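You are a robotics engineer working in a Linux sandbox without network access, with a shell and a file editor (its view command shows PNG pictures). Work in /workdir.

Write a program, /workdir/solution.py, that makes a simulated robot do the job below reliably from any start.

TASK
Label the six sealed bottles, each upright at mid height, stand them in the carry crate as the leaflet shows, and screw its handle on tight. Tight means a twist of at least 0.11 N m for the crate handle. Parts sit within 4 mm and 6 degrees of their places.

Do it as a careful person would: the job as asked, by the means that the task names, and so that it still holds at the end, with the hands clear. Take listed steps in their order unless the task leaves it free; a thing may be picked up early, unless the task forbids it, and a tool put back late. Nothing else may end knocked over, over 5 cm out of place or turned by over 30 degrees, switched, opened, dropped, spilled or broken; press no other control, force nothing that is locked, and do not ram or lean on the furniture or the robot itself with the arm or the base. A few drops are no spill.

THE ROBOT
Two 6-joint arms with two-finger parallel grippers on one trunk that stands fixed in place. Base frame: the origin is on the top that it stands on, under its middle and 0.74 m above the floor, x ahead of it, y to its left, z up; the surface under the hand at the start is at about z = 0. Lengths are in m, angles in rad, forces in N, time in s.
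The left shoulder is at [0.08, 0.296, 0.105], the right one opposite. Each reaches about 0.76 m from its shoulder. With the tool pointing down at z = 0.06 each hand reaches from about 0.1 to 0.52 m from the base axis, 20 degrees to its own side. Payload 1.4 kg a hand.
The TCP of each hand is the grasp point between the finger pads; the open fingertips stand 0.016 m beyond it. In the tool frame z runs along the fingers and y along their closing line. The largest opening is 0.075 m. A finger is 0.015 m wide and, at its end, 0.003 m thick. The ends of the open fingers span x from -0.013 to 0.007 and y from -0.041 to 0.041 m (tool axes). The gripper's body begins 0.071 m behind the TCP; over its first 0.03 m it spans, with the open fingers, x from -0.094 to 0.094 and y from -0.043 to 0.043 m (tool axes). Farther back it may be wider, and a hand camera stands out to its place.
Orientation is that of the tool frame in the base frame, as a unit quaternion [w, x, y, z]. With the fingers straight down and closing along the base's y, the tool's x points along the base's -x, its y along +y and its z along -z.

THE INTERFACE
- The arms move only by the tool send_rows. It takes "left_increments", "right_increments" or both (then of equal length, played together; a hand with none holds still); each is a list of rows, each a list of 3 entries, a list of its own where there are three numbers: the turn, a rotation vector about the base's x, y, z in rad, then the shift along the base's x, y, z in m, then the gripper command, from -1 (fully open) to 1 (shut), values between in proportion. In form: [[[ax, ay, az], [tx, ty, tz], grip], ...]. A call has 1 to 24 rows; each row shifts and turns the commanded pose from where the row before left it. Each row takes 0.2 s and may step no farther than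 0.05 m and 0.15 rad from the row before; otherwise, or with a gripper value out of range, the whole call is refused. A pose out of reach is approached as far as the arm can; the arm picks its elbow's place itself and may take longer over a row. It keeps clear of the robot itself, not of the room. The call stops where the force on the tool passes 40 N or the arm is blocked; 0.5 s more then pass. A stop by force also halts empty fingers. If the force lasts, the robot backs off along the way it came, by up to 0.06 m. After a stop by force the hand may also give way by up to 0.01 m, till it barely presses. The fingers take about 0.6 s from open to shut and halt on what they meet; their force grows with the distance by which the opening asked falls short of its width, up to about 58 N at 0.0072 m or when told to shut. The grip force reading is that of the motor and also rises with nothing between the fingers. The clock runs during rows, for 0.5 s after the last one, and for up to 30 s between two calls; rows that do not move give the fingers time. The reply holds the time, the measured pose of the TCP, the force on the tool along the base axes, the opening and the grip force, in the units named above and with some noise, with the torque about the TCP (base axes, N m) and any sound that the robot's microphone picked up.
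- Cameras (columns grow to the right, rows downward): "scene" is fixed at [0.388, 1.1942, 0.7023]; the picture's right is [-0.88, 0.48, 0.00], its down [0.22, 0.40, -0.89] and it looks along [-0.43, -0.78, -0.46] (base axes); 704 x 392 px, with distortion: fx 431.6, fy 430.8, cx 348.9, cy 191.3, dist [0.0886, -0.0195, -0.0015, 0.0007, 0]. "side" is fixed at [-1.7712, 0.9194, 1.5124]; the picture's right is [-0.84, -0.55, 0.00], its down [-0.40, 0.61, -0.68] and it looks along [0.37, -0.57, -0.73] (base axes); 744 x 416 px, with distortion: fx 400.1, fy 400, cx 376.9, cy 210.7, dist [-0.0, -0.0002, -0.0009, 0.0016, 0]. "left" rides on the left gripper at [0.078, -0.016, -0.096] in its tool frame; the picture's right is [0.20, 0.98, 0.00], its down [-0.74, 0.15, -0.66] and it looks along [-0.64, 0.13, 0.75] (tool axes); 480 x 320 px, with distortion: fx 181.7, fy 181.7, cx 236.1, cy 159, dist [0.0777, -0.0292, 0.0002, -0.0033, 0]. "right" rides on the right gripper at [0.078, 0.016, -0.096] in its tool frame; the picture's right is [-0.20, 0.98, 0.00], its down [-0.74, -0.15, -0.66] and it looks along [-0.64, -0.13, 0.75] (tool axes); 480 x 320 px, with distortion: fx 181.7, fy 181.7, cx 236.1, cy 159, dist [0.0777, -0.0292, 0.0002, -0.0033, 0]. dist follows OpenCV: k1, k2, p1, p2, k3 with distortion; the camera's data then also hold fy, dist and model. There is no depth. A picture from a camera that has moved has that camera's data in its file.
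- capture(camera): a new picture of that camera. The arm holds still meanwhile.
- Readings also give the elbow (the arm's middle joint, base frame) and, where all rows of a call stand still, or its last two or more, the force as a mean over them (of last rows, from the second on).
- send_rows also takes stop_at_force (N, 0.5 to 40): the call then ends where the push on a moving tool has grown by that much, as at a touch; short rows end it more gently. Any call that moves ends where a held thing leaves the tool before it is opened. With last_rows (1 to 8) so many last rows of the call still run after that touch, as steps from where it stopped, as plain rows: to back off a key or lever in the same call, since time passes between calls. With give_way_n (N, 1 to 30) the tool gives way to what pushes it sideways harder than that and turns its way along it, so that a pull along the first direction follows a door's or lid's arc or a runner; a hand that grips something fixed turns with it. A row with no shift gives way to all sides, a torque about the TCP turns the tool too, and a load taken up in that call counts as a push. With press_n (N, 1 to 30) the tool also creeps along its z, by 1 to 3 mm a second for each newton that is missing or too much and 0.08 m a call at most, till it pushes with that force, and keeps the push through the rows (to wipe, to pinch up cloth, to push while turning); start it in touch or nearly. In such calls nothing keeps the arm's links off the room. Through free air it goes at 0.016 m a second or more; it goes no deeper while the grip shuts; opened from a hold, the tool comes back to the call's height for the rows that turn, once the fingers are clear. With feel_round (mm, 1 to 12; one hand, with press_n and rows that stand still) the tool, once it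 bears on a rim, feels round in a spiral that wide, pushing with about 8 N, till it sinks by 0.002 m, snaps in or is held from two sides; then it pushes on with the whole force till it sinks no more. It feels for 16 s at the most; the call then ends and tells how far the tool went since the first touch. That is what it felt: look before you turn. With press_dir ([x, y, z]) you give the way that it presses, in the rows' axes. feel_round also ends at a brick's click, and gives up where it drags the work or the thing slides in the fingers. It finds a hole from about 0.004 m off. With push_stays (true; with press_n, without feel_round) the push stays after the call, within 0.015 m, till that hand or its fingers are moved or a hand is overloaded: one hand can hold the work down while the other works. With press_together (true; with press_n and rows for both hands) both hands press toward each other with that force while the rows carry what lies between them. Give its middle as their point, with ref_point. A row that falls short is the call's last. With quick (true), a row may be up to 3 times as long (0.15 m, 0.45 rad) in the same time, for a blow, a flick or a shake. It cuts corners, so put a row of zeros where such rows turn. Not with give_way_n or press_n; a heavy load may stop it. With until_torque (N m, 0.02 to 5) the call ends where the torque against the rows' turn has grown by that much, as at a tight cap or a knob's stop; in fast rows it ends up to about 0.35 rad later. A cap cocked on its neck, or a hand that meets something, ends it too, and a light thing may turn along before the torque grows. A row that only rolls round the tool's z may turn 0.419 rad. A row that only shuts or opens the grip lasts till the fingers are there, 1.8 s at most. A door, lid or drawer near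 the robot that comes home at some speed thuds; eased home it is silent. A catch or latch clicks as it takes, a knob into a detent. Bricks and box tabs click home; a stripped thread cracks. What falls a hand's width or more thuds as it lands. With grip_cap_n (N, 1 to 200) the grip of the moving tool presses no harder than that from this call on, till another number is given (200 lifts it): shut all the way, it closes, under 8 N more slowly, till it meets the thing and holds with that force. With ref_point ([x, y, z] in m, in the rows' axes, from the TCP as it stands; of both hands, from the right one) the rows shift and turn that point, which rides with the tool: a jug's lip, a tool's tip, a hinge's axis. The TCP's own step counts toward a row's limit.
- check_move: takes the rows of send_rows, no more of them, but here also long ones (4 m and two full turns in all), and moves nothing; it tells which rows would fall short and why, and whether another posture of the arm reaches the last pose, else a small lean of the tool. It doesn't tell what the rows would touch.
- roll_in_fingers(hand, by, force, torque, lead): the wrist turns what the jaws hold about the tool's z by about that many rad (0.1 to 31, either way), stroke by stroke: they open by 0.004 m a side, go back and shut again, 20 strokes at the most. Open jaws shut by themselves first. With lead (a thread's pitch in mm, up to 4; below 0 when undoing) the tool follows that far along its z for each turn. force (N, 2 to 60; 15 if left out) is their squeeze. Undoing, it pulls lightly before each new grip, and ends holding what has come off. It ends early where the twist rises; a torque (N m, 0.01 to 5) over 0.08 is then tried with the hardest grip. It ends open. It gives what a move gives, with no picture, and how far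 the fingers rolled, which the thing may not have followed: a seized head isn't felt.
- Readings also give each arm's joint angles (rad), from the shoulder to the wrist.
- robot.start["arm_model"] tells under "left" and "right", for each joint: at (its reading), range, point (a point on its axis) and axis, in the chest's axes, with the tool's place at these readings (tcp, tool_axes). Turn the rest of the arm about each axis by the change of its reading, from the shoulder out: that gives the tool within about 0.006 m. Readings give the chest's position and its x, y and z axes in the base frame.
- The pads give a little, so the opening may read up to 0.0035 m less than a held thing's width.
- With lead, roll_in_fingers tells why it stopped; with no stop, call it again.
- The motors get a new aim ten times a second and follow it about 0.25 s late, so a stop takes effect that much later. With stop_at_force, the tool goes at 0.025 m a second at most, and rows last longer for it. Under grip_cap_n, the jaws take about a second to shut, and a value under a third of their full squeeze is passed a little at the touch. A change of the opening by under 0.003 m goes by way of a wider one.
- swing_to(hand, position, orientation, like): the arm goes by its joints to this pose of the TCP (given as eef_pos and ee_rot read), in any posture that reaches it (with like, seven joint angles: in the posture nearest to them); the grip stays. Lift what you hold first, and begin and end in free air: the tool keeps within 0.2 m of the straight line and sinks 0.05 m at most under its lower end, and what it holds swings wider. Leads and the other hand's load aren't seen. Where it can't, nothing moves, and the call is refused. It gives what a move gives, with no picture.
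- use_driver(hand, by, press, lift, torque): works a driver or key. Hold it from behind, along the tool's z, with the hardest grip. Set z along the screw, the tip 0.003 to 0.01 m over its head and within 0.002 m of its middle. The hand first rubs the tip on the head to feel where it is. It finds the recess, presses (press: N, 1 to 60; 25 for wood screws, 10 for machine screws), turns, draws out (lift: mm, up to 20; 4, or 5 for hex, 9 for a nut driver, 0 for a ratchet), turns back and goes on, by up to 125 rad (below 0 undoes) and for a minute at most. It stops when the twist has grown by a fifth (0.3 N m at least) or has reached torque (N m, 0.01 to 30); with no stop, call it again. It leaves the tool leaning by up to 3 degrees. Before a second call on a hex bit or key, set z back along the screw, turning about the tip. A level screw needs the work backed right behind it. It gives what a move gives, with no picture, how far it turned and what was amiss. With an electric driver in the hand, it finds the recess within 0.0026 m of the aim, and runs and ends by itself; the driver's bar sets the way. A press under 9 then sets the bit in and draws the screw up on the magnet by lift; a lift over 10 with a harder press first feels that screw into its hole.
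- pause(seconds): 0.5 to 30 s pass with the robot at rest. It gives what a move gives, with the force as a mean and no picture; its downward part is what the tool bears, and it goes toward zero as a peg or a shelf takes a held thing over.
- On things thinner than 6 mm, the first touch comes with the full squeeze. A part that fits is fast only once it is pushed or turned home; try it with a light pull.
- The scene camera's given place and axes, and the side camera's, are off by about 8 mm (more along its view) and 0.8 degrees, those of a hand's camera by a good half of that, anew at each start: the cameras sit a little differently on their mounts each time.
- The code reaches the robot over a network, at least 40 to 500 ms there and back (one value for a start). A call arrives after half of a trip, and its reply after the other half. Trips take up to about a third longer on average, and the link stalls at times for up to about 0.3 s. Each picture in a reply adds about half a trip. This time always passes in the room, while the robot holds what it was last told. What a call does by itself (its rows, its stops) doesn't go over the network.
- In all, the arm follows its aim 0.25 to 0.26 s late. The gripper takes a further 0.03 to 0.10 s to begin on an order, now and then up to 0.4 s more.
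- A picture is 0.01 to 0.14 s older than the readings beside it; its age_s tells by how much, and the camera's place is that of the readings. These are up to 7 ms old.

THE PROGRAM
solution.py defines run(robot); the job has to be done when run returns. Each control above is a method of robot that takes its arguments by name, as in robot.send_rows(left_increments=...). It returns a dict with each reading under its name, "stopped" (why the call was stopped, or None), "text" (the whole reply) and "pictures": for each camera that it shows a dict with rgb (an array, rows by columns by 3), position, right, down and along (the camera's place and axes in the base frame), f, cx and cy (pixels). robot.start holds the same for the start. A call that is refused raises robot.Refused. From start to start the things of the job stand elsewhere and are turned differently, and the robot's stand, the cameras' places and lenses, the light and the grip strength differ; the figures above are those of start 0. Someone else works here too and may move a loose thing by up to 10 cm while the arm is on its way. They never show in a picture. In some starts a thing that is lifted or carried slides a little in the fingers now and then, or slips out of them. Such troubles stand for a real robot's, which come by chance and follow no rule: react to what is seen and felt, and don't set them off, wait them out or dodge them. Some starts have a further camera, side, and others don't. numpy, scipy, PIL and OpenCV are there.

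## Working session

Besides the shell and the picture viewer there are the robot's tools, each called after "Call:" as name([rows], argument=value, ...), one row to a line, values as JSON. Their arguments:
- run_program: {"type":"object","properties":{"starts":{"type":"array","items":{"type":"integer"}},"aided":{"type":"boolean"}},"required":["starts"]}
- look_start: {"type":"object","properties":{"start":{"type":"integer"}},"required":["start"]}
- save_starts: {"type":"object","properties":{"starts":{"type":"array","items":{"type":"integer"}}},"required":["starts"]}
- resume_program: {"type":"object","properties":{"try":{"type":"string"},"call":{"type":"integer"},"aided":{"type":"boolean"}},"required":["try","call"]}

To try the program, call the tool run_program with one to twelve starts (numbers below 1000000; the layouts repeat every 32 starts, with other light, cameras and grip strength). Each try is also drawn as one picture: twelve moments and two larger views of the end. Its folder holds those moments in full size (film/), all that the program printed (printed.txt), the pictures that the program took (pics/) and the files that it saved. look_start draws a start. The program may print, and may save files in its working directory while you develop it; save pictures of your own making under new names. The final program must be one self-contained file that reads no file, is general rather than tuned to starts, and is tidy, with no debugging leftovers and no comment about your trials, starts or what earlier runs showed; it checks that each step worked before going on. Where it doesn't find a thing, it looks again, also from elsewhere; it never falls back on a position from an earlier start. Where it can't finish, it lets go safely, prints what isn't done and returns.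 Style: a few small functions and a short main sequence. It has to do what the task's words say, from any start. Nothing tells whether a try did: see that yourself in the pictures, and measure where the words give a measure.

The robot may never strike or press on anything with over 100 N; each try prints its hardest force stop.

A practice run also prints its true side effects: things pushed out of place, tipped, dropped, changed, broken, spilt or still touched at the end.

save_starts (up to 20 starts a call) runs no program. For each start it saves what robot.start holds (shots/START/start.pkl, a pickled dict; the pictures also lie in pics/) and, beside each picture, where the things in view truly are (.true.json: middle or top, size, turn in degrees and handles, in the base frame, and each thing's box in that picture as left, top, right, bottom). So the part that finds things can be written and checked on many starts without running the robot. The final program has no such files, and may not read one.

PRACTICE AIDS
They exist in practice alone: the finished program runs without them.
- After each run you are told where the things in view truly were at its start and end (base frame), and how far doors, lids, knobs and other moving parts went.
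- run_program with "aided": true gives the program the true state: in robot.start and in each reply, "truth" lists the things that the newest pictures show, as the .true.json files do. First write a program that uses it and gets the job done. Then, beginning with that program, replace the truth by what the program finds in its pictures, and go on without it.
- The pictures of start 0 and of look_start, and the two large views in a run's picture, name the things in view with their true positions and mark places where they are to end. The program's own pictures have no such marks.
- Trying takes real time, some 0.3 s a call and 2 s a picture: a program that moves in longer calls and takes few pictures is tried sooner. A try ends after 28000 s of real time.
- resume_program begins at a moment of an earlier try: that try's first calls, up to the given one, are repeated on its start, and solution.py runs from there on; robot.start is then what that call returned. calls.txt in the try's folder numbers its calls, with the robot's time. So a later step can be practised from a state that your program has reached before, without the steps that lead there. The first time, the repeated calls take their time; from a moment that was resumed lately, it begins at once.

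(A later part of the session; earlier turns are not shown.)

```bash
cd /workdir; cat src/a_base.py src/b_shapes.py
```

```text
"""Label six bottles, stand them in the carry crate and screw its handle on.

The left arm does the job and looks with its own camera. Poses are 4 x 4
matrices in the base frame; lengths are in m and angles in rad.
"""
from itertools import combinations

import cv2
import numpy as np
from scipy.spatial.transform import Rotation

DEG = np.pi / 180
MM = 0.001


class Setback(Exception):
    """A step did not work; the table has to be looked at again."""


# ---------------------------------------------------------------- geometry

def turn(axis, angle):
    """Rotation about x, y or z (0, 1, 2) as a pose; angle may be an array."""
    j, k = (axis + 1) % 3, (axis + 2) % 3
    T = np.zeros(np.shape(angle) + (4, 4))
    T[..., axis, axis] = T[..., 3, 3] = 1
    T[..., j, j] = T[..., k, k] = np.cos(angle)
    T[..., k, j], T[..., j, k] = np.sin(angle), -np.sin(angle)
    return T


def shift(x=0.0, y=0.0, z=0.0):
    T = np.eye(4)
    T[:3, 3] = x, y, z
    return T


def twist(v):
    """Pose from a shift and a rotation vector."""
    T = shift(*v[:3])
    T[:3, :3] = cv2.Rodrigues(np.array(v[3:6], float))[0]
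    return T


def inv(T):
    return np.linalg.inv(T)


def apply(T, points):
    return np.asarray(points) @ T[:3, :3].T + T[:3, 3]


def unit(v):
    return v / (np.linalg.norm(v, axis=-1, keepdims=True) + 1e-12)


def wrap(angle):
    return (angle + np.pi) % (2 * np.pi) - np.pi


def heading(v):
    return np.arctan2(v[1], v[0])


def on_table(x, y, yaw=0.0):
    return shift(x, y) @ turn(2, yaw)


def step_between(A, B):
    """Shift and rotation vector, along the base's axes, that take A to B."""
    return B[:3, 3] - A[:3, 3], Rotation.from_matrix(B[:3, :3] @ A[:3, :3].T).as_rotvec()


def least_squares(residuals, x, prior, sigma, scale, rounds=6):
    """One linearised, outlier-proof step of a fit that is tied to a prior."""
    r = residuals(x)
    J = np.array([(residuals(x + 1e-5 * e) - r) / 1e-5 for e in np.eye(len(x))]).T
    d, tie = np.zeros(len(x)), 1 / np.asarray(sigma) ** 2
    for _ in range(rounds):
        weighted = J.T / (1 + ((r + J @ d) / scale) ** 2)
        d = -np.linalg.solve(weighted @ J + np.diag(tie), weighted @ r + (x - prior) * tie)
    return x + d, r + J @ d


# -------------------------------------------------------------- kinematics

SIDE = {"left": 1, "right": -1}
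BASE = np.array([0.06, 0.3])
Q_LOW = np.array([-2.583, -1.536, 0.35, -1.536, 0.035, -2.059])
Q_HIGH = np.array([3.019, 2.059, 3.054, 1.536, 3.107, 2.059])
UPPER, FORE, CRANK, WRIST = 0.264, 0.245, 0.06, 0.074
TCP = shift(0.044, 0, 0.1663)


def link_frames(q, side=1):
    """Frames of upper arm, forearm, wrist and tool; q may hold many postures."""
    q = np.moveaxis(np.asarray(q, float), -1, 0)
    upper = shift(BASE[0], BASE[1] * side, 0.105) @ turn(2, -side * q[0]) @ shift(0.02) @ turn(1, q[1])
    fore = upper @ shift(z=UPPER) @ turn(1, q[2])
    wrist = fore @ shift(-CRANK, 0, FORE) @ turn(1, q[3])
    hand = wrist @ shift(z=WRIST) @ turn(0, -side * q[4]) @ turn(1, q[5]) @ turn(0, side * np.pi / 2)
    return upper, fore, wrist, hand @ TCP


def fk(q, side=1):
    return link_frames(q, side)[-1]


def ik(T, side=1):
    """Joint angles for a tool pose; NaN where the arm is too short."""
    centre = T[:3, 3] - T[:3, :3] @ TCP[:3, 3] - [BASE[0], BASE[1] * side, 0.105]
    M = turn(2, -heading(centre)) @ T @ turn(0, -side * np.pi / 2)
    lean = np.arctan2(-side * M[0, 1], -side * M[2, 1])
    x = np.hypot(*centre[:2]) - 0.02 - WRIST * np.sin(lean)
    z = centre[2] - WRIST * np.cos(lean)
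    fore = np.hypot(CRANK, FORE)
    c = (x * x + z * z - UPPER ** 2 - fore ** 2) / (2 * UPPER * fore)
    bend = np.arccos(c) if abs(c) <= 1 else np.nan
    q2 = np.arctan2(x, z) - np.arctan2(fore * np.sin(bend), UPPER + fore * c)
    q3 = bend + np.arctan2(CRANK, FORE)
    return np.array([-side * heading(centre), q2, q3, wrap(lean - q2 - q3),
                     np.arccos(np.clip(M[1, 1], -1, 1)), np.arctan2(-side * M[1, 0], side * M[1, 2])])


def joint_room(q):
    """Angle left to the nearest joint limit; below zero when out of reach."""
    return np.nan_to_num(np.minimum(q - Q_LOW, Q_HIGH - q), nan=-1.0).min(-1)


def tool_pose(point, yaw, pitch=0.0, roll=0.0):
    """Fingers down, facing along yaw, then swung forward by pitch and rolled."""
    return shift(*point) @ turn(2, yaw) @ turn(1, np.pi - pitch) @ turn(2, roll)


def bearing(point):
    return heading(point[:2] - BASE)


def reach(point):
    return np.linalg.norm(point[:2] - BASE)


def polar(angle, radius, z):
    return np.array([*(BASE + radius * np.array([np.cos(angle), np.sin(angle)])), z])
# ------------------------------------------------------------------ shapes

def stroke(a, b, spacing=0.005):
    """Points along an edge, each followed by the edge's direction."""
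    a, b = np.array(a, float), np.array(b, float)
    n = max(2, int(np.linalg.norm(b - a) / spacing))
    return np.c_[a + np.outer((np.arange(n) + 0.5) / n, b - a), np.tile(unit(b - a), (n, 1))]


def ring(radius, z, n=32):
    a = np.arange(n) * 2 * np.pi / n
    return np.c_[radius * np.cos(a), radius * np.sin(a), z + 0 * a, -np.sin(a), np.cos(a), 0 * a]


def carried(T, edges):
    return np.c_[apply(T, edges[:, :3]), edges[:, 3:] @ T[:3, :3].T]


class Solid:
    """A box, or a cylinder round the z axis, given by its spans in mm."""

    def __init__(self, x, y, z, is_round=False):
        self.low, self.high = np.sort([x, y, z]).T * MM
        self.is_round = is_round

    def edges(self, eye):
        if self.is_round:
            r, (z0, z1) = self.high[0], (self.low[2], self.high[2])
            spread = np.arccos(min(1, r / np.hypot(*eye[:2])))
            flanks = [r * np.array([np.cos(a), np.sin(a)]) for a in heading(eye) + np.array([spread, -spread])]
            return np.vstack([ring(r, z0), ring(r, z1)] + [stroke([*f, z0], [*f, z1], 0.004) for f in flanks])
        corners = [np.where(c, self.high, self.low) for c in np.ndindex(2, 2, 2)]
        return np.vstack([stroke(a, b) for a, b in combinations(corners, 2)
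                          if (a != b).sum() == 1 and np.linalg.norm(a - b) > 0.005])

    def hides(self, points, eye, grow):
        d = eye - points + 1e-9
        a, b = (self.low - grow - points) / d, (self.high + grow - points) / d
        near, far = np.minimum(a, b).max(1), np.maximum(a, b).min(1)
        if self.is_round:
            p, d = points[:, :2], d[:, :2]
            t = -(p * d).sum(1) / (d * d).sum(1)
            inside = (self.high[0] + grow) ** 2 - ((p + t[:, None] * d) ** 2).sum(1)
            half = np.sqrt(np.maximum(inside, 0) / (d * d).sum(1))
            near, far = np.maximum(near, t - half), np.minimum(far, t + half)
        return np.minimum(far, 1) > np.maximum(near, 0)

    def distance(self, points):
        out = abs(points - (self.low + self.high) / 2) - (self.high - self.low) / 2
        if self.is_round:
            out = np.stack([np.hypot(points[..., 0], points[..., 1]) - self.high[0], out[..., 2]], -1)
        return np.linalg.norm(np.maximum(out, 0), axis=-1) + np.minimum(out.max(-1), 0)


def cylinder(radius, z):
    return Solid((-radius, radius), (-radius, radius), z, True)


def slab(x, y, z):
    return Solid((-x, x), (-y, y), z)


class Shape:
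    """What a thing looks like (solids and further edges) and the room it takes."""

    def __init__(self, solids, bulk=None, lines=()):
        self.solids, self.bulk, self.lines = solids, bulk or solids, list(lines)

    def edges(self, eye):
        edges = np.vstack([s.edges(eye) for s in self.solids] + self.lines)
        return edges[~np.any([s.hides(edges[:, :3], eye, -0.0001) for s in self.solids] + [edges[:, 0] > 9], 0)]


class Thing:
    def __init__(self, shape, pose, colour=None):
        self.shape, self.pose, self.colour = shape, pose, colour

    @property
    def place(self):
        return self.pose[:3, 3]

    def point(self, x=0.0, y=0.0, z=0.0):
        return apply(self.pose, [x, y, z])

    def distance(self, points):
        local = apply(inv(self.pose), points)
        return np.min([s.distance(local) for s in self.shape.bulk], 0)

    def hides(self, points, eye):
        back = inv(self.pose)
        return np.any([s.hides(apply(back, points), apply(back, eye), 0.002) for s in self.shape.bulk], 0)


def label_edges():
    """A label is a shell round the y axis with the bottle's radius; its crown is the origin."""
    a = np.linspace(-0.76, 0.76, 12)
    arc = np.c_[0.0252 * np.sin(a), 0 * a, 0.0252 * (np.cos(a) - 1), np.cos(a), 0 * a, -np.sin(a)]
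    half = np.vstack([carried(shift(y=-0.02), arc), stroke([0.0185, -0.02, -0.008], [0.0185, 0.02, -0.008], 0.003)])
    return np.vstack([half, carried(turn(2, np.pi), half)])


def vee_edges(x):
    return np.vstack([stroke([u, 0, 0.0067], [u, y, 0.0285]) for u in (x - 0.006, x + 0.006) for y in (-0.029, 0.029)])


SIGNS = (1, -1)
SLOTS = [shift(x, y, 0.046) for x in (-0.033, 0.033) for y in (-0.055, 0, 0.055)]
BOTTLE = Shape([cylinder(25, (0, 115)), cylinder(16.7, (137, 157))], [cylinder(25, (0, 128)), cylinder(17, (128, 157))])
CAP = Shape([cylinder(16.7, (137, 157))])
LABEL = Shape([], [slab(19, 20, (-8, 0))], [label_edges()])
RACK = Shape([slab(60, 88.5, (0, 8))] + [Solid((29 * s, 37 * s), (-81.5, 81.5), (8, 44.5)) for s in SIGNS],
             [slab(60, 89, (0, 8)), slab(52, 82, (8, 46))])
CRADLE = Shape([slab(75, 36, (0, 6)), Solid((-74, -66), (-20, 20), (6, 35))]
               + [Solid((x - 6, x + 6), (29 * s, 33.6 * s), (6, 28.5)) for x in (-50.7, 35) for s in SIGNS],
               [slab(75, 36, (0, 6)), Solid((-74, -44), (-34, 34), (6, 35)), Solid((29, 41), (-34, 34), (6, 30))],
               [vee_edges(-0.0507), vee_edges(0.035)])
CRATE = Shape([slab(85, 64, (0, 3)), slab(83, 8, (3, 45)), cylinder(4, (45, 62))]
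              + [Solid((82.5 * s, 86.3 * s), (-65.7, 65.7), (3, 45)) for s in SIGNS]
              + [Solid((-86.3, 86.3), (62 * s, 65.7 * s), (3, 45)) for s in SIGNS]
              + [Solid((27 * s, 29 * s), (-62, 62), (3, 45)) for s in SIGNS],
              [slab(86.3, 65.7, (0, 45)), cylinder(4, (45, 62))])
HANDLE = Shape([cylinder(6.5, (0, 138)), slab(29, 7.5, (138, 156))])
STAND = Shape([cylinder(30, (0, 9)), cylinder(18, (9, 40))])
```

```bash
cd /workdir; cat src/c_vision.py
```

```text
# ------------------------------------------------------------------ camera

def camera_pose(right, down, along, position):
    U, _, V = np.linalg.svd(np.array([right, down, along], float).T)
    T = shift(*position)
    T[:3, :3] = U @ V
    return T


MOUNT = camera_pose([0.2025, 0.9793, 0], [-0.7385, 0.1527, -0.6567], [-0.6431, 0.1331, 0.7542],
                    [0.078, -0.0162, -0.0966])
FINGER = np.array([[7.5, 22.3, -50], [7.1, 6.6, -11], [6.9, 2.2, 15],
                   [-6.8, 0, 15.8], [-19.6, 0, 0], [-45.1, 0, -37]]) * MM


def gripper_outline(gap):
    """Edges of the gripper against the background, in tool axes."""
    def part(a, b):
        return stroke(0.9 * a + 0.1 * b, 0.9 * b + 0.1 * a, 0.0025)
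    near, far = (FINGER + [0, gap / 2, 0]) * [1, -1, 1], FINGER + [0, gap / 2, 0]
    edges = [part(np.array([0.6, -4, -68.8]) * MM, np.array([0.6, -26, -68.8]) * MM),
             part(far[0] + [-0.0006, 0, -0.018], far[0] + [-0.0006, 0, -0.005])]
    for a in (0, 1, 3, 4):
        edges += [part(far[a], far[a + 1]), part(near[a + 1], near[a])]
    return np.vstack(edges)


def gripper_parts(gap):
    """Corner points of convex pieces that together cover the gripper."""
    levels = [(-7, 7.5, 2.5, 16), (-28, 7.5, 7, -11), (-55, 8, 23, -50), (-85, 16, 25, -58), (-85, 16, 25, -90)]
    cuts = [np.array([[x, y + gap / 2 / MM, z] for x in (back, front) for y in (0, width)]) * MM
            for back, front, width, z in levels]
    parts = [np.vstack(pair) * [1, s, 1] for pair in zip(cuts, cuts[1:]) for s in SIGNS]
    return parts + [np.array([[x, y, z] for x in (-40, 16) for y in (-45, 45) for z in (-60, -105)]) * MM]


def sample(image, pixels):
    """Image values at an array of pixel positions."""
    flat = pixels.reshape(-1, 2).astype(np.float32)
    padded = np.vstack([flat, np.zeros((-len(flat) % 256 + 256, 2), np.float32)]).reshape(-1, 256, 2)
    values = cv2.remap(image, padded, None, cv2.INTER_LINEAR, borderMode=cv2.BORDER_REPLICATE)
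    return values.reshape(-1, *image.shape[2:])[:len(flat)].reshape(pixels.shape[:-1] + image.shape[2:])


class View:
    """A picture of the hand camera and where it was taken from."""

    def __init__(self, picture, gap):
        self.rgb, self.gap = np.asarray(picture["rgb"]), gap
        self.smooth = cv2.GaussianBlur(self.rgb.astype(np.float32), (0, 0), 0.6)
        self.hues = hue_maps(self.smooth)
        self.focal = np.array([picture["f"], picture.get("fy", picture["f"])])
        self.centre = np.array([picture["cx"], picture["cy"]])
        self.dist = np.array(picture.get("dist", np.zeros(5)), float)
        self.q = ik(camera_pose(*(picture[k] for k in ("right", "down", "along", "position"))) @ inv(MOUNT))
        self.place(np.zeros(6), MOUNT)

    def place(self, offsets, mount):
        """Put the camera where the calibration says and mask out the gripper."""
        self.tool = fk(self.q + offsets)
        self.pose = self.tool @ mount
        self.eye, self.back = self.pose[:3, 3], inv(self.pose)
        mask = np.zeros(self.rgb.shape[:2], np.uint8)
        for part in gripper_parts(self.gap):
            cv2.fillConvexPoly(mask, cv2.convexHull(self.pixels(apply(inv(mount), part)).round().astype(np.int32)), 1)
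        mask[[0, -1]] = mask[:, [0, -1]] = 1
        self.clear = 1 - cv2.dilate(mask, np.ones((5, 5))).astype(np.float32)

    def pixels(self, points):
        """Pixels of points given in the camera's axes."""
        xy = points[..., :2] / np.maximum(points[..., 2:], 1e-4)
        xy = xy / np.maximum(1, np.linalg.norm(xy, axis=-1, keepdims=True) / 1.8)
        k1, k2, p1, p2, k3 = self.dist
        r2 = (xy ** 2).sum(-1, keepdims=True)
        skew = 2 * xy.prod(-1, keepdims=True) * [p1, p2] + (r2 + 2 * xy ** 2) * [p2, p1]
        return (xy * (1 + r2 * (k1 + r2 * (k2 + r2 * k3))) + skew) * self.focal + self.centre

    def project(self, points):
        return self.pixels(apply(self.back, points))

    def rays(self, pixels):
        """Directions of pixels in the camera's axes."""
        K = np.vstack([np.c_[np.diag(self.focal), self.centre], [0, 0, 1]])
        xy = cv2.undistortPoints(np.array(pixels, float).reshape(-1, 1, 2), K, self.dist)[:, 0]
        return unit(np.c_[xy, np.ones(len(xy))])

    def shows(self, points, others=()):
        seen = sample(self.clear, self.project(points)) > 0.9
        for other in others:
            seen &= ~other.hides(points, self.eye)
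        return seen

    def normals(self, edges):
        at = self.project(edges[:, :3])
        along = unit(self.project(edges[:, :3] + 1e-4 * edges[:, 3:]) - at)
        return at, along[:, ::-1] * [-1, 1]

    def match(self, edges, span, image=None, least=6.0):
        """The strongest picture edge within span pixels of each model point: place, normal, found."""
        at, normal = self.normals(edges)
        s = np.arange(-span - 1, span + 1.01, 0.5)
        across = at[:, None] + s[:, None] * normal[:, None]
        along = (normal[:, ::-1] * [1, -1])[:, None]
        values = sum(sample(self.smooth if image is None else image, across + k * along) for k in (-1, 0, 1)) / 3
        rise, s = values[:, 2:] - values[:, :-2], s[1:-1]
        strength = np.linalg.norm(rise, axis=2) if rise.ndim == 3 else rise
        k = np.clip(np.argmax(strength * (1 - 0.5 * (s / span) ** 2), 1), 1, len(s) - 2)
        a, b, c = (strength[np.arange(len(k)), k + j] for j in (-1, 0, 1))
        offset = s[k] + 0.5 * np.clip((a - c) / (2 * (a - 2 * b + c) - 1e-9), -1, 1)
        return at + offset[:, None] * normal, normal, (b > least) & (b >= a) & (b >= c)


# ------------------------------------------------------------- calibration

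def find_mount(views):
    """Where the camera really sits, from the gripper's outline in the median picture."""
    view = views[0]
    median = np.median([v.smooth.mean(2) for v in views], 0).astype(np.float32)
    outline = gripper_outline(view.gap)
    world = carried(view.pose @ inv(MOUNT), outline)
    normal = view.normals(world)[1]
    moves = (np.array(list(np.ndindex(21, 21, 21))) - 10) * 0.0016
    at = view.pixels(apply(inv(MOUNT), outline[:, :3] - moves[:, None]))
    contrast = np.log((sample(median, at + 2 * normal) + 10) / (sample(median, at - 2 * normal) + 10))
    x = np.r_[moves[np.clip(contrast, -0.5, 0.5).mean(1).argmax()], 0, 0, 0]

    def mount(x):
        return shift(*(MOUNT[:3, 3] + x[:3])) @ twist(np.r_[0, 0, 0, x[3:]]) @ shift(*-MOUNT[:3, 3]) @ MOUNT

    for span in (5, 3, 2, 2):
        at, normal, ok = view.match(carried(view.pose @ inv(mount(x)), outline), span, median, 3)
        x, _ = least_squares(lambda x: ((view.pixels(apply(inv(mount(x)), outline[:, :3])) - at) * normal).sum(1)[ok],
                             x, 0 * x, [0.008] * 3 + [0.01] * 3, span * 0.3)
    return mount(x)


def features(view):
    """Rays, descriptors and blueness of a view's features, with extra ones on the faint table top."""
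    mask = cv2.erode(view.clear.astype(np.uint8), np.ones((9, 9)))
    colour = cv2.GaussianBlur(view.smooth, (0, 0), 1.5)
    blue = (colour[..., 2] > 1.12 * colour[..., 0]) & (colour[..., 2] > 60) & (colour[..., 2] < 235)
    blue = cv2.erode(blue.astype(np.uint8), np.ones((7, 7))) & mask
    grey = cv2.cvtColor(view.rgb, cv2.COLOR_RGB2GRAY)
    points = cv2.SIFT_create(contrastThreshold=0.02).detect(grey, mask - blue)
    points += cv2.SIFT_create(contrastThreshold=0.003).detect(grey, blue)
    points, codes = cv2.SIFT_create().compute(grey, points)
    if len(points) < 3:
        return None
    at = np.array([p.pt for p in points])
    return view.rays(at), codes, sample(blue, at)


def feature_matches(views):
    """Rows of (view, other view, ray, other ray, on the table) for features that two views share."""
    found, rows = [features(view) for view in views], []
    for i, j in combinations(range(len(views)), 2):
        if found[i] and found[j] and views[i].pose[:3, 2] @ views[j].pose[:3, 2] > 0:
            (rays, codes, blue), (rays2, codes2, blue2) = found[i], found[j]
            rows += [[i, j, *rays[a.queryIdx], *rays2[a.trainIdx], blue[a.queryIdx] & blue2[a.trainIdx]]
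                     for a, b in cv2.BFMatcher().knnMatch(codes, codes2, k=2) if a.distance < 0.75 * b.distance]
    return np.array(rows)


def calibrate(views):
    """Find the camera's mount and the errors of the joint readings; place the views."""
    mount = find_mount(views)
    for view in views:
        view.place(np.zeros(6), mount)
    rows, q = feature_matches(views), np.array([v.q for v in views])
    first, second = rows[:, :2].T.astype(int)
    table = rows[:, 8] > 0
    usual = tool_pose([0.35, 0.25, 0.12], 0)

    def offsets(x):
        return ik(usual @ twist(x[:6])) - ik(usual)

    def misses(x):
        T = fk(q + offsets(x) + x[6:].reshape(-1, 6)) @ mount
        a = np.einsum("nij,nj->ni", T[first, :3, :3], rows[:, 2:5])
        b = np.einsum("nij,nj->ni", T[second, :3, :3], rows[:, 5:8])
        base = T[second, :3, 3] - T[first, :3, 3]
        ta, tb = np.cross(base, a), np.cross(base, b)
        skew = (a * tb).sum(1) / np.sqrt((ta ** 2 + tb ** 2).sum(1) + 1e-12)
        landed = unit(a * (T[first, 2, 3] / np.maximum(-a[:, 2], 0.05))[:, None] - base)
        slide = ((landed - b) * unit(np.cross(tb, b))).sum(1)
        return views[0].focal[0] * np.r_[skew, slide[table]]

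    x = np.zeros(6 + q.size)
    for scale in (6, 4, 2.5, 1.5, 0.8, 0.5):
        sigma = np.r_[[0.002] * 3, [0.06] * 3, np.full(q.size, 0.002 if scale > 2 else 0.008)]
        x, _ = least_squares(misses, x, 0 * x, sigma, scale)
    for view, own in zip(views, x[6:].reshape(-1, 6)):
        view.place(offsets(x) + own, mount)
    return offsets(x), mount


# ---------------------------------------------------------------- edge fit

def fit_edges(parts, views, pose_of, sigma, spans, others=()):
    """Move a model onto the pictures' edges.

    parts are (shape, place in the model) and pose_of turns the unknowns into the
    model's pose. Gives that pose and, per point in view, whether an edge lies on it.
    """
    x, hits = np.zeros(len(sigma)), np.zeros(0, bool)
    for span in spans:
        pose, found = pose_of(x), []
        for view in views:
            edges = np.vstack([carried(T, shape.edges(apply(inv(pose @ T), view.eye))) for shape, T in parts])
            edges = edges[view.shows(apply(pose, edges[:, :3]), others)]
            if len(edges):
                found.append((view, edges[:, :3], *view.match(carried(pose, edges), span)))
        if not found:
            break
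        ok = np.concatenate([f[-1] for f in found])

        def misses(x):
            T = pose_of(x)
            return np.concatenate([((v.project(apply(T, p)) - at) * n).sum(1) for v, p, at, n, _ in found])[ok]

        x, r = least_squares(misses, x, 0 * x, sigma, max(0.4, span * 0.2))
        hits = ok.copy()
        hits[ok] = abs(r) < 0.8
    return pose_of(x), hits
```

```bash
cd /workdir; cat src/d_search.py src/e_motion.py src/f_survey.py
```

```text
# ------------------------------------------------------------------ search

HUES = ("white", "dark", "wood", "red", "amber", "green", "table")
CELL = 0.004
GRID = np.array([-0.2, -0.4]) + CELL * np.stack(np.meshgrid(np.arange(240), np.arange(340)), -1)
ABOVE = np.array([0, 1e-6, 5.0])
HALF_TURN, FULL_TURN = np.arange(0, 180, 5) * DEG, np.arange(0, 360, 6) * DEG


def hue_maps(image):
    """Per pixel, whether it has each of the HUES."""
    h, s, v = np.moveaxis(cv2.cvtColor(image, cv2.COLOR_RGB2HSV), -1, 0)
    maps = [(s < 0.13) & (v > 115),
            (v < 62) & (s < 0.45),
            (abs(h - 29) < 11) & (abs(s - 0.4) < 0.2) & (v > 70),
            (abs(h - 184) > 166) & (s > 0.42) & (v > 70),
            (abs(h - 47) < 17) & (s > 0.42) & (v > 55),
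            (abs(h - 120) < 35) & (s > 0.28) & (v > 35),
            (abs(h - 208) < 20) & (s > 0.14) & (v > 75)]
    return {name: m.astype(np.float32) for name, m in zip(HUES, maps)}


def share(views, hue, points, others=()):
    """How much of what the views show of some points has a hue."""
    seen = np.concatenate([sample(v.hues[hue], v.project(points))[v.shows(points, others)] for v in views])
    return seen.sum() / (len(seen) + 0.3 * len(points))


def patch(x, y, z=0.0):
    """Points that fill a level rectangle given by its spans in mm."""
    return MM * np.array([[u, v, z] for u in np.arange(x[0], x[1] + 1, 4) for v in np.arange(y[0], y[1] + 1, 4)])


class Overhead:
    """What the views agree on in level planes, as maps seen from above."""

    def __init__(self, views):
        self.views, self.levels = views, {}

    def level(self, z):
        """Mean over the views of each hue, and of the edges as doubled angles."""
        if z not in self.levels:
            total, count = 0, 0.7
            points = np.dstack([GRID + CELL / 2, np.full(GRID.shape[:2], z)])[::2, ::2]
            for view in self.views:
                at = cv2.resize(view.project(points).astype(np.float32), None, fx=2, fy=2)
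                flat, clear, *colours = (cv2.remap(image, at, None, cv2.INTER_LINEAR)
                                         for image in (view.smooth, view.clear, *view.hues.values()))
                edge = ((cv2.Sobel(flat, -1, 1, 0) + 1j * cv2.Sobel(flat, -1, 0, 1)) ** 2).mean(2)
                edge /= abs(edge) + 4000
                total, count = total + (clear > 0.9) * np.array(colours + [edge.real, edge.imag]), count + (clear > 0.9)
            self.levels[z] = dict(zip(HUES + ("cos", "sin"), (total / count).astype(np.float32)))
        return self.levels[z]

    def spread(self, layer, z, points, weights=1.0):
        """Map of the weighted mean of a layer over points that are placed at each cell."""
        cells = (points[:, :2] / CELL).round().astype(int)
        half = abs(cells).max() + 1
        kernel = np.zeros((2 * half + 1,) * 2, np.float32)
        np.add.at(kernel, (cells[:, 1] + half, cells[:, 0] + half), weights / len(points))
        return cv2.filter2D(self.level(z)[layer], -1, kernel, borderType=cv2.BORDER_CONSTANT)

    def hue(self, name, z, x=(0, 0), y=(0, 0), yaw=0.0):
        """Map of how much of a rectangle has a hue."""
        return np.clip(self.spread(name, z, apply(turn(2, yaw), patch(x, y))), 0, 1)

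    def filled(self, name, z, *rectangle):
        """The same, but the bare table showing there counts heavily against it."""
        return self.hue(name, z, *rectangle) * (1 - self.hue("table", z, *rectangle)) ** 3

    def outline(self, edges, z, yaw):
        """Map of how well a model's level edges near the height z fit."""
        edges = carried(turn(2, yaw), edges[(abs(edges[:, 2] - z) < 0.0075) & (abs(edges[:, 5]) < 0.7)])
        doubled = -unit(edges[:, 3:5]).dot([1, 1j]) ** 2
        return np.maximum(self.spread("cos", z, edges, doubled.real) + self.spread("sin", z, edges, doubled.imag), 0)


def peaks(top, score_at, yaws, count, near=None):
    """The best poses of a score map over all yaws: on the table, and no two close together."""
    maps = np.array([score_at(yaw) for yaw in yaws])
    best, found = maps.max(0) * np.minimum(top.hue("table", 0.006, (-100, 100), (-100, 100)), 0.15), []
    if near is not None:
        best *= np.linalg.norm(GRID - near[:2], axis=2) < 0.16
    for _ in range(count):
        i, j = np.unravel_index(best.argmax(), best.shape)
        found.append(on_table(*GRID[i, j], yaws[maps[:, i, j].argmax()]))
        best[np.linalg.norm(GRID - GRID[i, j], axis=2) < 0.035] = -1
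    return found


def crate_guesses(top, near=None):
    edges = CRATE.edges(ABOVE)
    return peaks(top, lambda yaw: top.outline(edges, 0.045, yaw) * (0.2 + top.hue("white", 0.03, (-80, 80), (-60, 60), yaw)),
                 HALF_TURN, 2, near)


def rack_guesses(top, near=None):
    edges = RACK.edges(ABOVE)
    edges = edges[(abs(edges[:, 0]) > 0.055) | (abs(edges[:, 1]) > 0.085)]
    return peaks(top, lambda yaw: top.outline(edges, 0.006, yaw)
                 * (0.05 + top.hue("dark", 0.006, (-56, 56), (-84, 84), yaw))
                 * (1 - top.hue("table", 0.006, (-56, 56), (-84, 84), yaw))
                 * np.prod([0.1 + top.hue("white", 0.045, x, (-72, 72), yaw) for x in ((-45, -21), (21, 45))], 0),
                 HALF_TURN, 3, near)


def cradle_guesses(top, near=None):
    edges = CRADLE.edges(ABOVE)
    return peaks(top, lambda yaw: (top.outline(edges, 0.006, yaw) + top.outline(edges, 0.03, yaw))
                 * top.hue("wood", 0.006, (-70, 70), (-32, 32), yaw), FULL_TURN, 2, near)


def handle_guesses(top, near=None):
    shaft = top.hue("red", 0.06) * top.hue("red", 0.09) * (0.2 + top.hue("wood", 0.03, (-8, 8), (-8, 8)))
    return peaks(top, lambda yaw: shaft * top.hue("red", 0.152, (-26, 26), (-4, 4), yaw), HALF_TURN, 2, near)


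def standing_guesses(top, colour):
    body = sum(top.filled(colour, z, (-8, 8), (-8, 8)) for z in (0.03, 0.06, 0.09)) / 3
    return peaks(top, lambda _: body * top.filled("dark", 0.152, (-8, 8), (-8, 8)), [0.0], 6)


def lying_guesses(top, colour):
    found = peaks(top, lambda yaw: top.filled(colour, 0.03, (-68, 28), (-16, 16), yaw)
                  * top.filled("dark", 0.03, (60, 76), (-8, 8), yaw), FULL_TURN, 6)
    return [pose @ shift(-0.0785, 0, 0.028) @ turn(1, np.pi / 2) for pose in found]


def nudged(pose):
    """Poses near one: shifted along the base's axes and turned about the thing's own."""
    return lambda x: shift(*x[:3]) @ pose @ twist(np.r_[0, 0, 0, x[3:]])


FLAT = np.array([0.02, 0.02, 0.002, 0.006, 0.006, 0.1])


def settle_on(views, shape, pose, others=(), sigma=FLAT, spans=(6, 4, 3, 2, 1.5)):
    """Fit a shape near a pose. Gives the pose and the share of its edges that are there."""
    pose, hits = fit_edges([(shape, np.eye(4))], views, nudged(pose), sigma, spans, others)
    return pose, hits.sum() / (len(hits) + 20)


def bottle_evidence(views, bottle, known):
    """How well a bottle accounts for colours that the known bottles do not, from -1 to 1."""
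    def tally(heights, radius, hue):
        total, count = 0.0, 1.0
        for view in views:
            axis = bottle.point(z=0.0785) + np.outer(np.array(heights) - 0.0785, bottle.pose[:3, 2])
            aside = radius * unit(np.cross(bottle.pose[:3, 2], bottle.place - view.eye))
            points = np.vstack([axis - aside, axis, axis + aside])
            free = view.shows(points) & view.shows(view.eye + 5 * (points - view.eye), known)
            has = {name: sample(view.hues[name], view.project(points))[free].sum() / len(points) for name in HUES}
            total += 1.5 * has[hue] - 0.5 * free.mean() - 2 * has["table"]
            count += free.mean()
        return total / count
    return 0.6 * tally(np.arange(0.015, 0.105, 0.01), 0.014, bottle.colour) + 0.4 * tally([0.145, 0.152], 0.009, "dark")


def find_bottles(top):
    """Up to three bottles of each colour, standing or lying."""
    options, found = [], []
    for colour in ("amber", "green"):
        options += [Thing(BOTTLE, pose, colour) for pose in standing_guesses(top, colour) + lying_guesses(top, colour)]
    while options:
        scores = [bottle_evidence(top.views, b, found) for b in options]
        best = options[np.argmax(scores)]
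        best.score = max(scores)
        found.append(best)
        options = [b for b in options if best.distance(np.array([b.point(z=z) for z in np.arange(0.02, 0.15, 0.01)])).min() > 0.01]
    return found
# ---------------------------------------------------------------- planning

ARM_BALLS = [np.array([[0, 0, z, 42] for z in (60, 120, 180, 250)]) * MM,
             np.array([[0, 0, 0, 45]] + [[-60, 0, z, 34] for z in (20, 70, 120, 170, 220)]) * MM,
             np.array([[0, 0, 0, 40], [-55, 0, 74, 40], [0, 0, 74, 37]]) * MM]
PALM_BALLS = np.array([[-44, 0, -100, 33], [-44, 0, -135, 33], [86, -17, -104, 18]]
                      + [[x, y, -78, 17] for x in (-80, -55, -30, -5) for y in (-32, 0, 32)]
                      + [[x, -12, -115, 11] for x in (0, 20, 40, 60)]) * MM
FINGER_BALLS = np.array([[4, 2, 14, 2], [-6, 2, 12, 2], [3, 3, 4, 3], [-11, 3, 2, 3], [2, 4, -9, 4], [-19, 4, -9, 4],
                         [0, 7, -24, 7], [-30, 6, -24, 6], [-2, 10, -40, 10], [-25, 10, -40, 10], [-48, 8, -42, 8],
                         [-4, 13, -56, 13], [-35, 13, -58, 13], [-75, 12, -60, 12]]) * MM
LOAD_BALLS = {BOTTLE: np.array([[0, 0, z, 27] for z in (20, 45, 70, 100)]) * MM,
              HANDLE: np.array([[0, 0, z, 8] for z in range(6, 140, 16)] + [[22, 0, 147, 10], [-22, 0, 147, 10]]) * MM,
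              LABEL: np.array([[0, -16, -4, 6], [0, 16, -4, 6]]) * MM}
TRUNK = Thing(Shape([cylinder(55, (0, 900))]), np.eye(4))
PEDESTAL = Thing(Shape([cylinder(55, (0, 150)), slab(38, 102, (0, 6))]), shift(*BASE))
SKYLINE = 0.18
SPARE = 0.05


def hand_balls(gap, load=None):
    """Balls (x, y, z, radius in tool axes) that cover the hand and what it holds."""
    balls = [PALM_BALLS] + [(FINGER_BALLS + [0, gap / 2, 0, 0]) * [1, s, 1, 1] for s in SIGNS]
    if load is not None:
        balls.append(np.c_[apply(load.pose, LOAD_BALLS[load.shape][:, :3]), LOAD_BALLS[load.shape][:, 3]])
    return np.vstack(balls)


def clearances(postures, balls, things):
    """Per posture, the room round arm and hand, and the hand's height over the table."""
    sets = ARM_BALLS + [balls]
    centres = [s[:, :3] @ np.swapaxes(T[:, :3, :3], 1, 2) + T[:, None, :3, 3]
               for s, T in zip(sets, link_frames(postures))]
    points, radii = np.concatenate(centres, 1), np.vstack(sets)[:, 3]
    hand, low, high = centres[-1], points.min((0, 1)) - 0.16, points.max((0, 1)) + 0.16
    room = [(t.distance(points) - radii).min(1) for t in [TRUNK] + things
            if t is TRUNK or ((low < t.place) & (t.place < high))[:2].all()]
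    room.append((PEDESTAL.distance(hand) - balls[:, 3]).min(1))
    room.append((np.linalg.norm(hand[:, :, None] - centres[0][:, None], axis=3) - balls[:, 3:] - 0.036).min((1, 2)))
    height = (hand[..., 2] - balls[:, 3]).min(1)
    return np.minimum(np.min(room, 0), height), height


def between(a, b, step=0.04):
    return np.linspace(a, b, int(abs(b - a).max() / step) + 2)


def straight(A, B, step=0.01):
    """Poses along a straight move from A to B, without A."""
    move, swing = step_between(A, B)
    n = int(max(np.linalg.norm(move) / step, np.linalg.norm(swing) / (10 * step))) + 1
    return [shift(*(A[:3, 3] + t * move)) @ twist(np.r_[0, 0, 0, t * swing]) @ shift(*-A[:3, 3]) @ A
            for t in np.arange(1, n + 1) / n]


def leant(T, angle, about=None):
    """A pose swung about a point, so that whatever hangs down moves away from the arm's base."""
    about = T[:3, 3] if about is None else about
    frame = shift(*about) @ turn(2, bearing(about))
    return frame @ turn(1, -angle) @ inv(frame) @ T


def route(start, goal, balls, things, load=None):
    """Joint waypoints from start to goal that keep clear, and high over the table where they can."""
    rng = np.random.default_rng(0)
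    ends = np.array([start, goal])
    end_room = clearances(ends, balls, things)[0]

    def survey(a, b):
        postures = between(a, b)
        room, height = clearances(postures, balls, things)
        away = abs(postures[:, None] - ends).max(2)
        wanted = np.minimum(0.022, (end_room - 0.002 + 0.04 * away).min(1))
        upright = load is None or load.shape is not BOTTLE or (fk(postures) @ load.pose)[:, 2, 2].min() > 0.75
        return upright and (room >= wanted).all(), height.min() > SKYLINE

    def way_up(q):
        top = ik(tool_pose(polar(0, 0.28, 0.34), 0, 42 * DEG)) + [min(q[0], 70 * DEG), 0, 0, 0, 0, 0]
        if survey(q, top)[0]:
            return [q, top]
        reached = [[q]]
        for attempt in range(400):
            path = reached[rng.integers(len(reached))] if attempt > 60 else [q]
            T = leant(fk(path[-1]), rng.uniform(-0.1, 0.35))
            via = ik(shift(*rng.normal(0, 0.04, 2), rng.uniform(0, 0.08)) @ T)
            if joint_room(via) > 2 * SPARE and survey(path[-1], via)[0]:
                if survey(via, top)[0]:
                    return path + [via, top]
                reached.append(path + [via])
        raise Setback("no free way")

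    free, high = survey(start, goal)
    if free and (high or np.linalg.norm(step_between(*fk(ends))[0]) < 0.12):
        return [goal]
    path, short = way_up(start) + way_up(goal)[::-1], [0]
    while short[-1] < len(path) - 1:
        short.append(next(k for k in range(len(path) - 1, 0, -1)
                          if k == short[-1] + 1 or all(survey(path[short[-1]], path[k]))))
    return [path[k] for k in short[1:]]


# --------------------------------------------------------------------- arm

OPEN = 0.075
SHIVER = np.array([12, 28, -30, 22, 18, 16]) * 0.001


class Arm:
    """One arm, moved in true coordinates once offsets holds the errors of its joint readings."""

    def __init__(self, robot, hand):
        self.robot, self.hand, self.side = robot, hand, SIDE[hand]
        self.offsets, self.mount, self.load = np.zeros(6), MOUNT, None
        self.read(robot.start)
        self.aim, self.jaws = self.q, 1 - 2 * min(self.gap, OPEN) / OPEN

    def read(self, reply):
        w, x, y, z = reply[self.hand + "_ee_rot"]
        T = shift(*reply[self.hand + "_eef_pos"]) @ twist(np.r_[0, 0, 0, Rotation.from_quat([x, y, z, w]).as_rotvec()])
        self.q, self.gap = ik(T, self.side), reply[self.hand + "_finger_gap"]
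        self.force, self.moment = (np.array(reply[self.hand + k]) for k in ("_ft_force", "_moment"))

    @property
    def pose(self):
        return fk(self.q + self.offsets, self.side)

    @property
    def target(self):
        return fk(self.aim + self.offsets, self.side)

    def joints(self, T):
        return ik(T, self.side) - self.offsets

    def reaches(self, *poses):
        return all(joint_room(self.joints(T)) > SPARE for T in poses)

    def play(self, postures, **options):
        """Send one row per posture. Gives the reason if the robot stopped short."""
        postures = np.array(postures)
        if joint_room(postures).min() < min(0.005, joint_room(self.aim)):
            raise Setback("out of reach")
        for k in range(0, len(postures), 24):
            part = np.vstack([self.aim, postures[k:k + 24]])
            poses = fk(part, self.side)
            rows = [[swing.tolist(), move.tolist(), self.jaws] for move, swing in map(step_between, poses, poses[1:])]
            reply = self.robot.send_rows(**{self.hand + "_increments": rows}, **options)
            self.read(reply)
            self.aim = part[-1]
            if reply["stopped"] or "out of reach" in reply["text"]:
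                self.aim = self.q
                return reply["stopped"] or "out of reach"
        return None

    def spaced(self, waypoints, step=0.04):
        """Postures along joint waypoints, close enough together for one row each."""
        postures, a = [], self.aim
        for b in waypoints:
            poses = fk(np.linspace(a, b, 9), self.side)
            size = max(max(np.linalg.norm(move) / step, np.linalg.norm(swing) / min(0.135, 8 * step))
                       for move, swing in map(step_between, poses, poses[1:]))
            postures += list(np.linspace(a, b, int(8 * size) + 2)[1:])
            a = b
        return postures

    def follow(self, waypoints, step=0.04):
        stopped = self.play(self.spaced(waypoints, step))
        if stopped:
            raise Setback(stopped)

    def glide(self, *poses, step=0.02):
        """Move in straight lines through poses."""
        legs = zip((self.target,) + poses, poses)
        self.follow([self.joints(T) for A, B in legs for T in straight(A, B, step)], 1.3 * step)

    def travel(self, T, things):
        path = route(self.aim + self.offsets, ik(T), hand_balls(self.gap, self.load), things, self.load)
        self.follow([q - self.offsets for q in path])

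    def settle(self, T, within=0.0012, tries=3):
        """Come to rest exactly at a nearby pose; a dying shiver undoes the joints' friction."""
        q = self.joints(T)
        for _ in range(tries):
            lead = [self.joints(P) for P in straight(self.target, T, 0.015)]
            stopped = self.play(lead + [q + SHIVER * (1 - k / 10) * (-1) ** k for k in range(11)])
            if stopped:
                raise Setback(stopped)
            miss = np.linalg.norm(step_between(self.pose, T)[0])
            if miss > 0.025:
                raise Setback("something is in the way")
            self.aim = self.q
            if miss < within and abs(self.q - q).max() < 0.01:
                break

    def open(self, gap):
        self.jaws, self.load = 1 - 2 * gap / OPEN, None
        self.play([self.aim] * 2)

    def squeeze(self, force):
        self.jaws = 1.0
        self.play([self.aim], grip_cap_n=force)

    def look(self):
        view = View(self.robot.capture(camera=self.hand)["pictures"][self.hand], self.gap)
        view.place(self.offsets, self.mount)
        return view

    def rise(self, height):
        """Lift the hand straight up, leaning it outward as the arm's joints demand."""
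        T = self.target
        frame = shift(*T[:3, 3]) @ turn(2, heading(T[:2, 3] - BASE * [1, self.side]))
        self.follow([self.joints(shift(z=t * (height - T[2, 3])) @ frame @ turn(1, -t * 32 * DEG) @ inv(frame) @ T)
                     for t in np.arange(1, 7) / 6])
# ------------------------------------------------------------------ survey

OUTLOOKS = ([(a, 0.21, 0.235, 20, 90) for a in (-70, -35, 0, 35, 70)] + [(95, 0.21, 0.235, 20, 55)]
            + [(a, 0.25, 0.25, 23, r) for a, r in ((65, 0), (35, 10), (5, -10), (-30, 0), (-60, 10))]
            + [(a, 0.22, 0.235, 20, -85) for a in (-65, -30, 5, 40)] + [(20, 0.36, 0.25, 32, -50)])


def look_round(arm, skew=0.0):
    """Pictures of the whole table from above the bottles."""
    views = []
    arm.open(OPEN)
    for angle, radius, z, pitch, roll in OUTLOOKS:
        angle = (angle + skew) * DEG
        arm.follow([arm.joints(tool_pose(polar(angle, radius, z), angle, pitch * DEG, roll * DEG))])
        views.append(arm.look())
    return views


def park_right_arm(robot):
    arm = Arm(robot, "right")
    arm.rise(0.24)
    arm.follow([arm.joints(shift(0, -2 * BASE[1]) @ tool_pose(polar(-30 * DEG, 0.22, 0.32), -30 * DEG, 42 * DEG))])
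```

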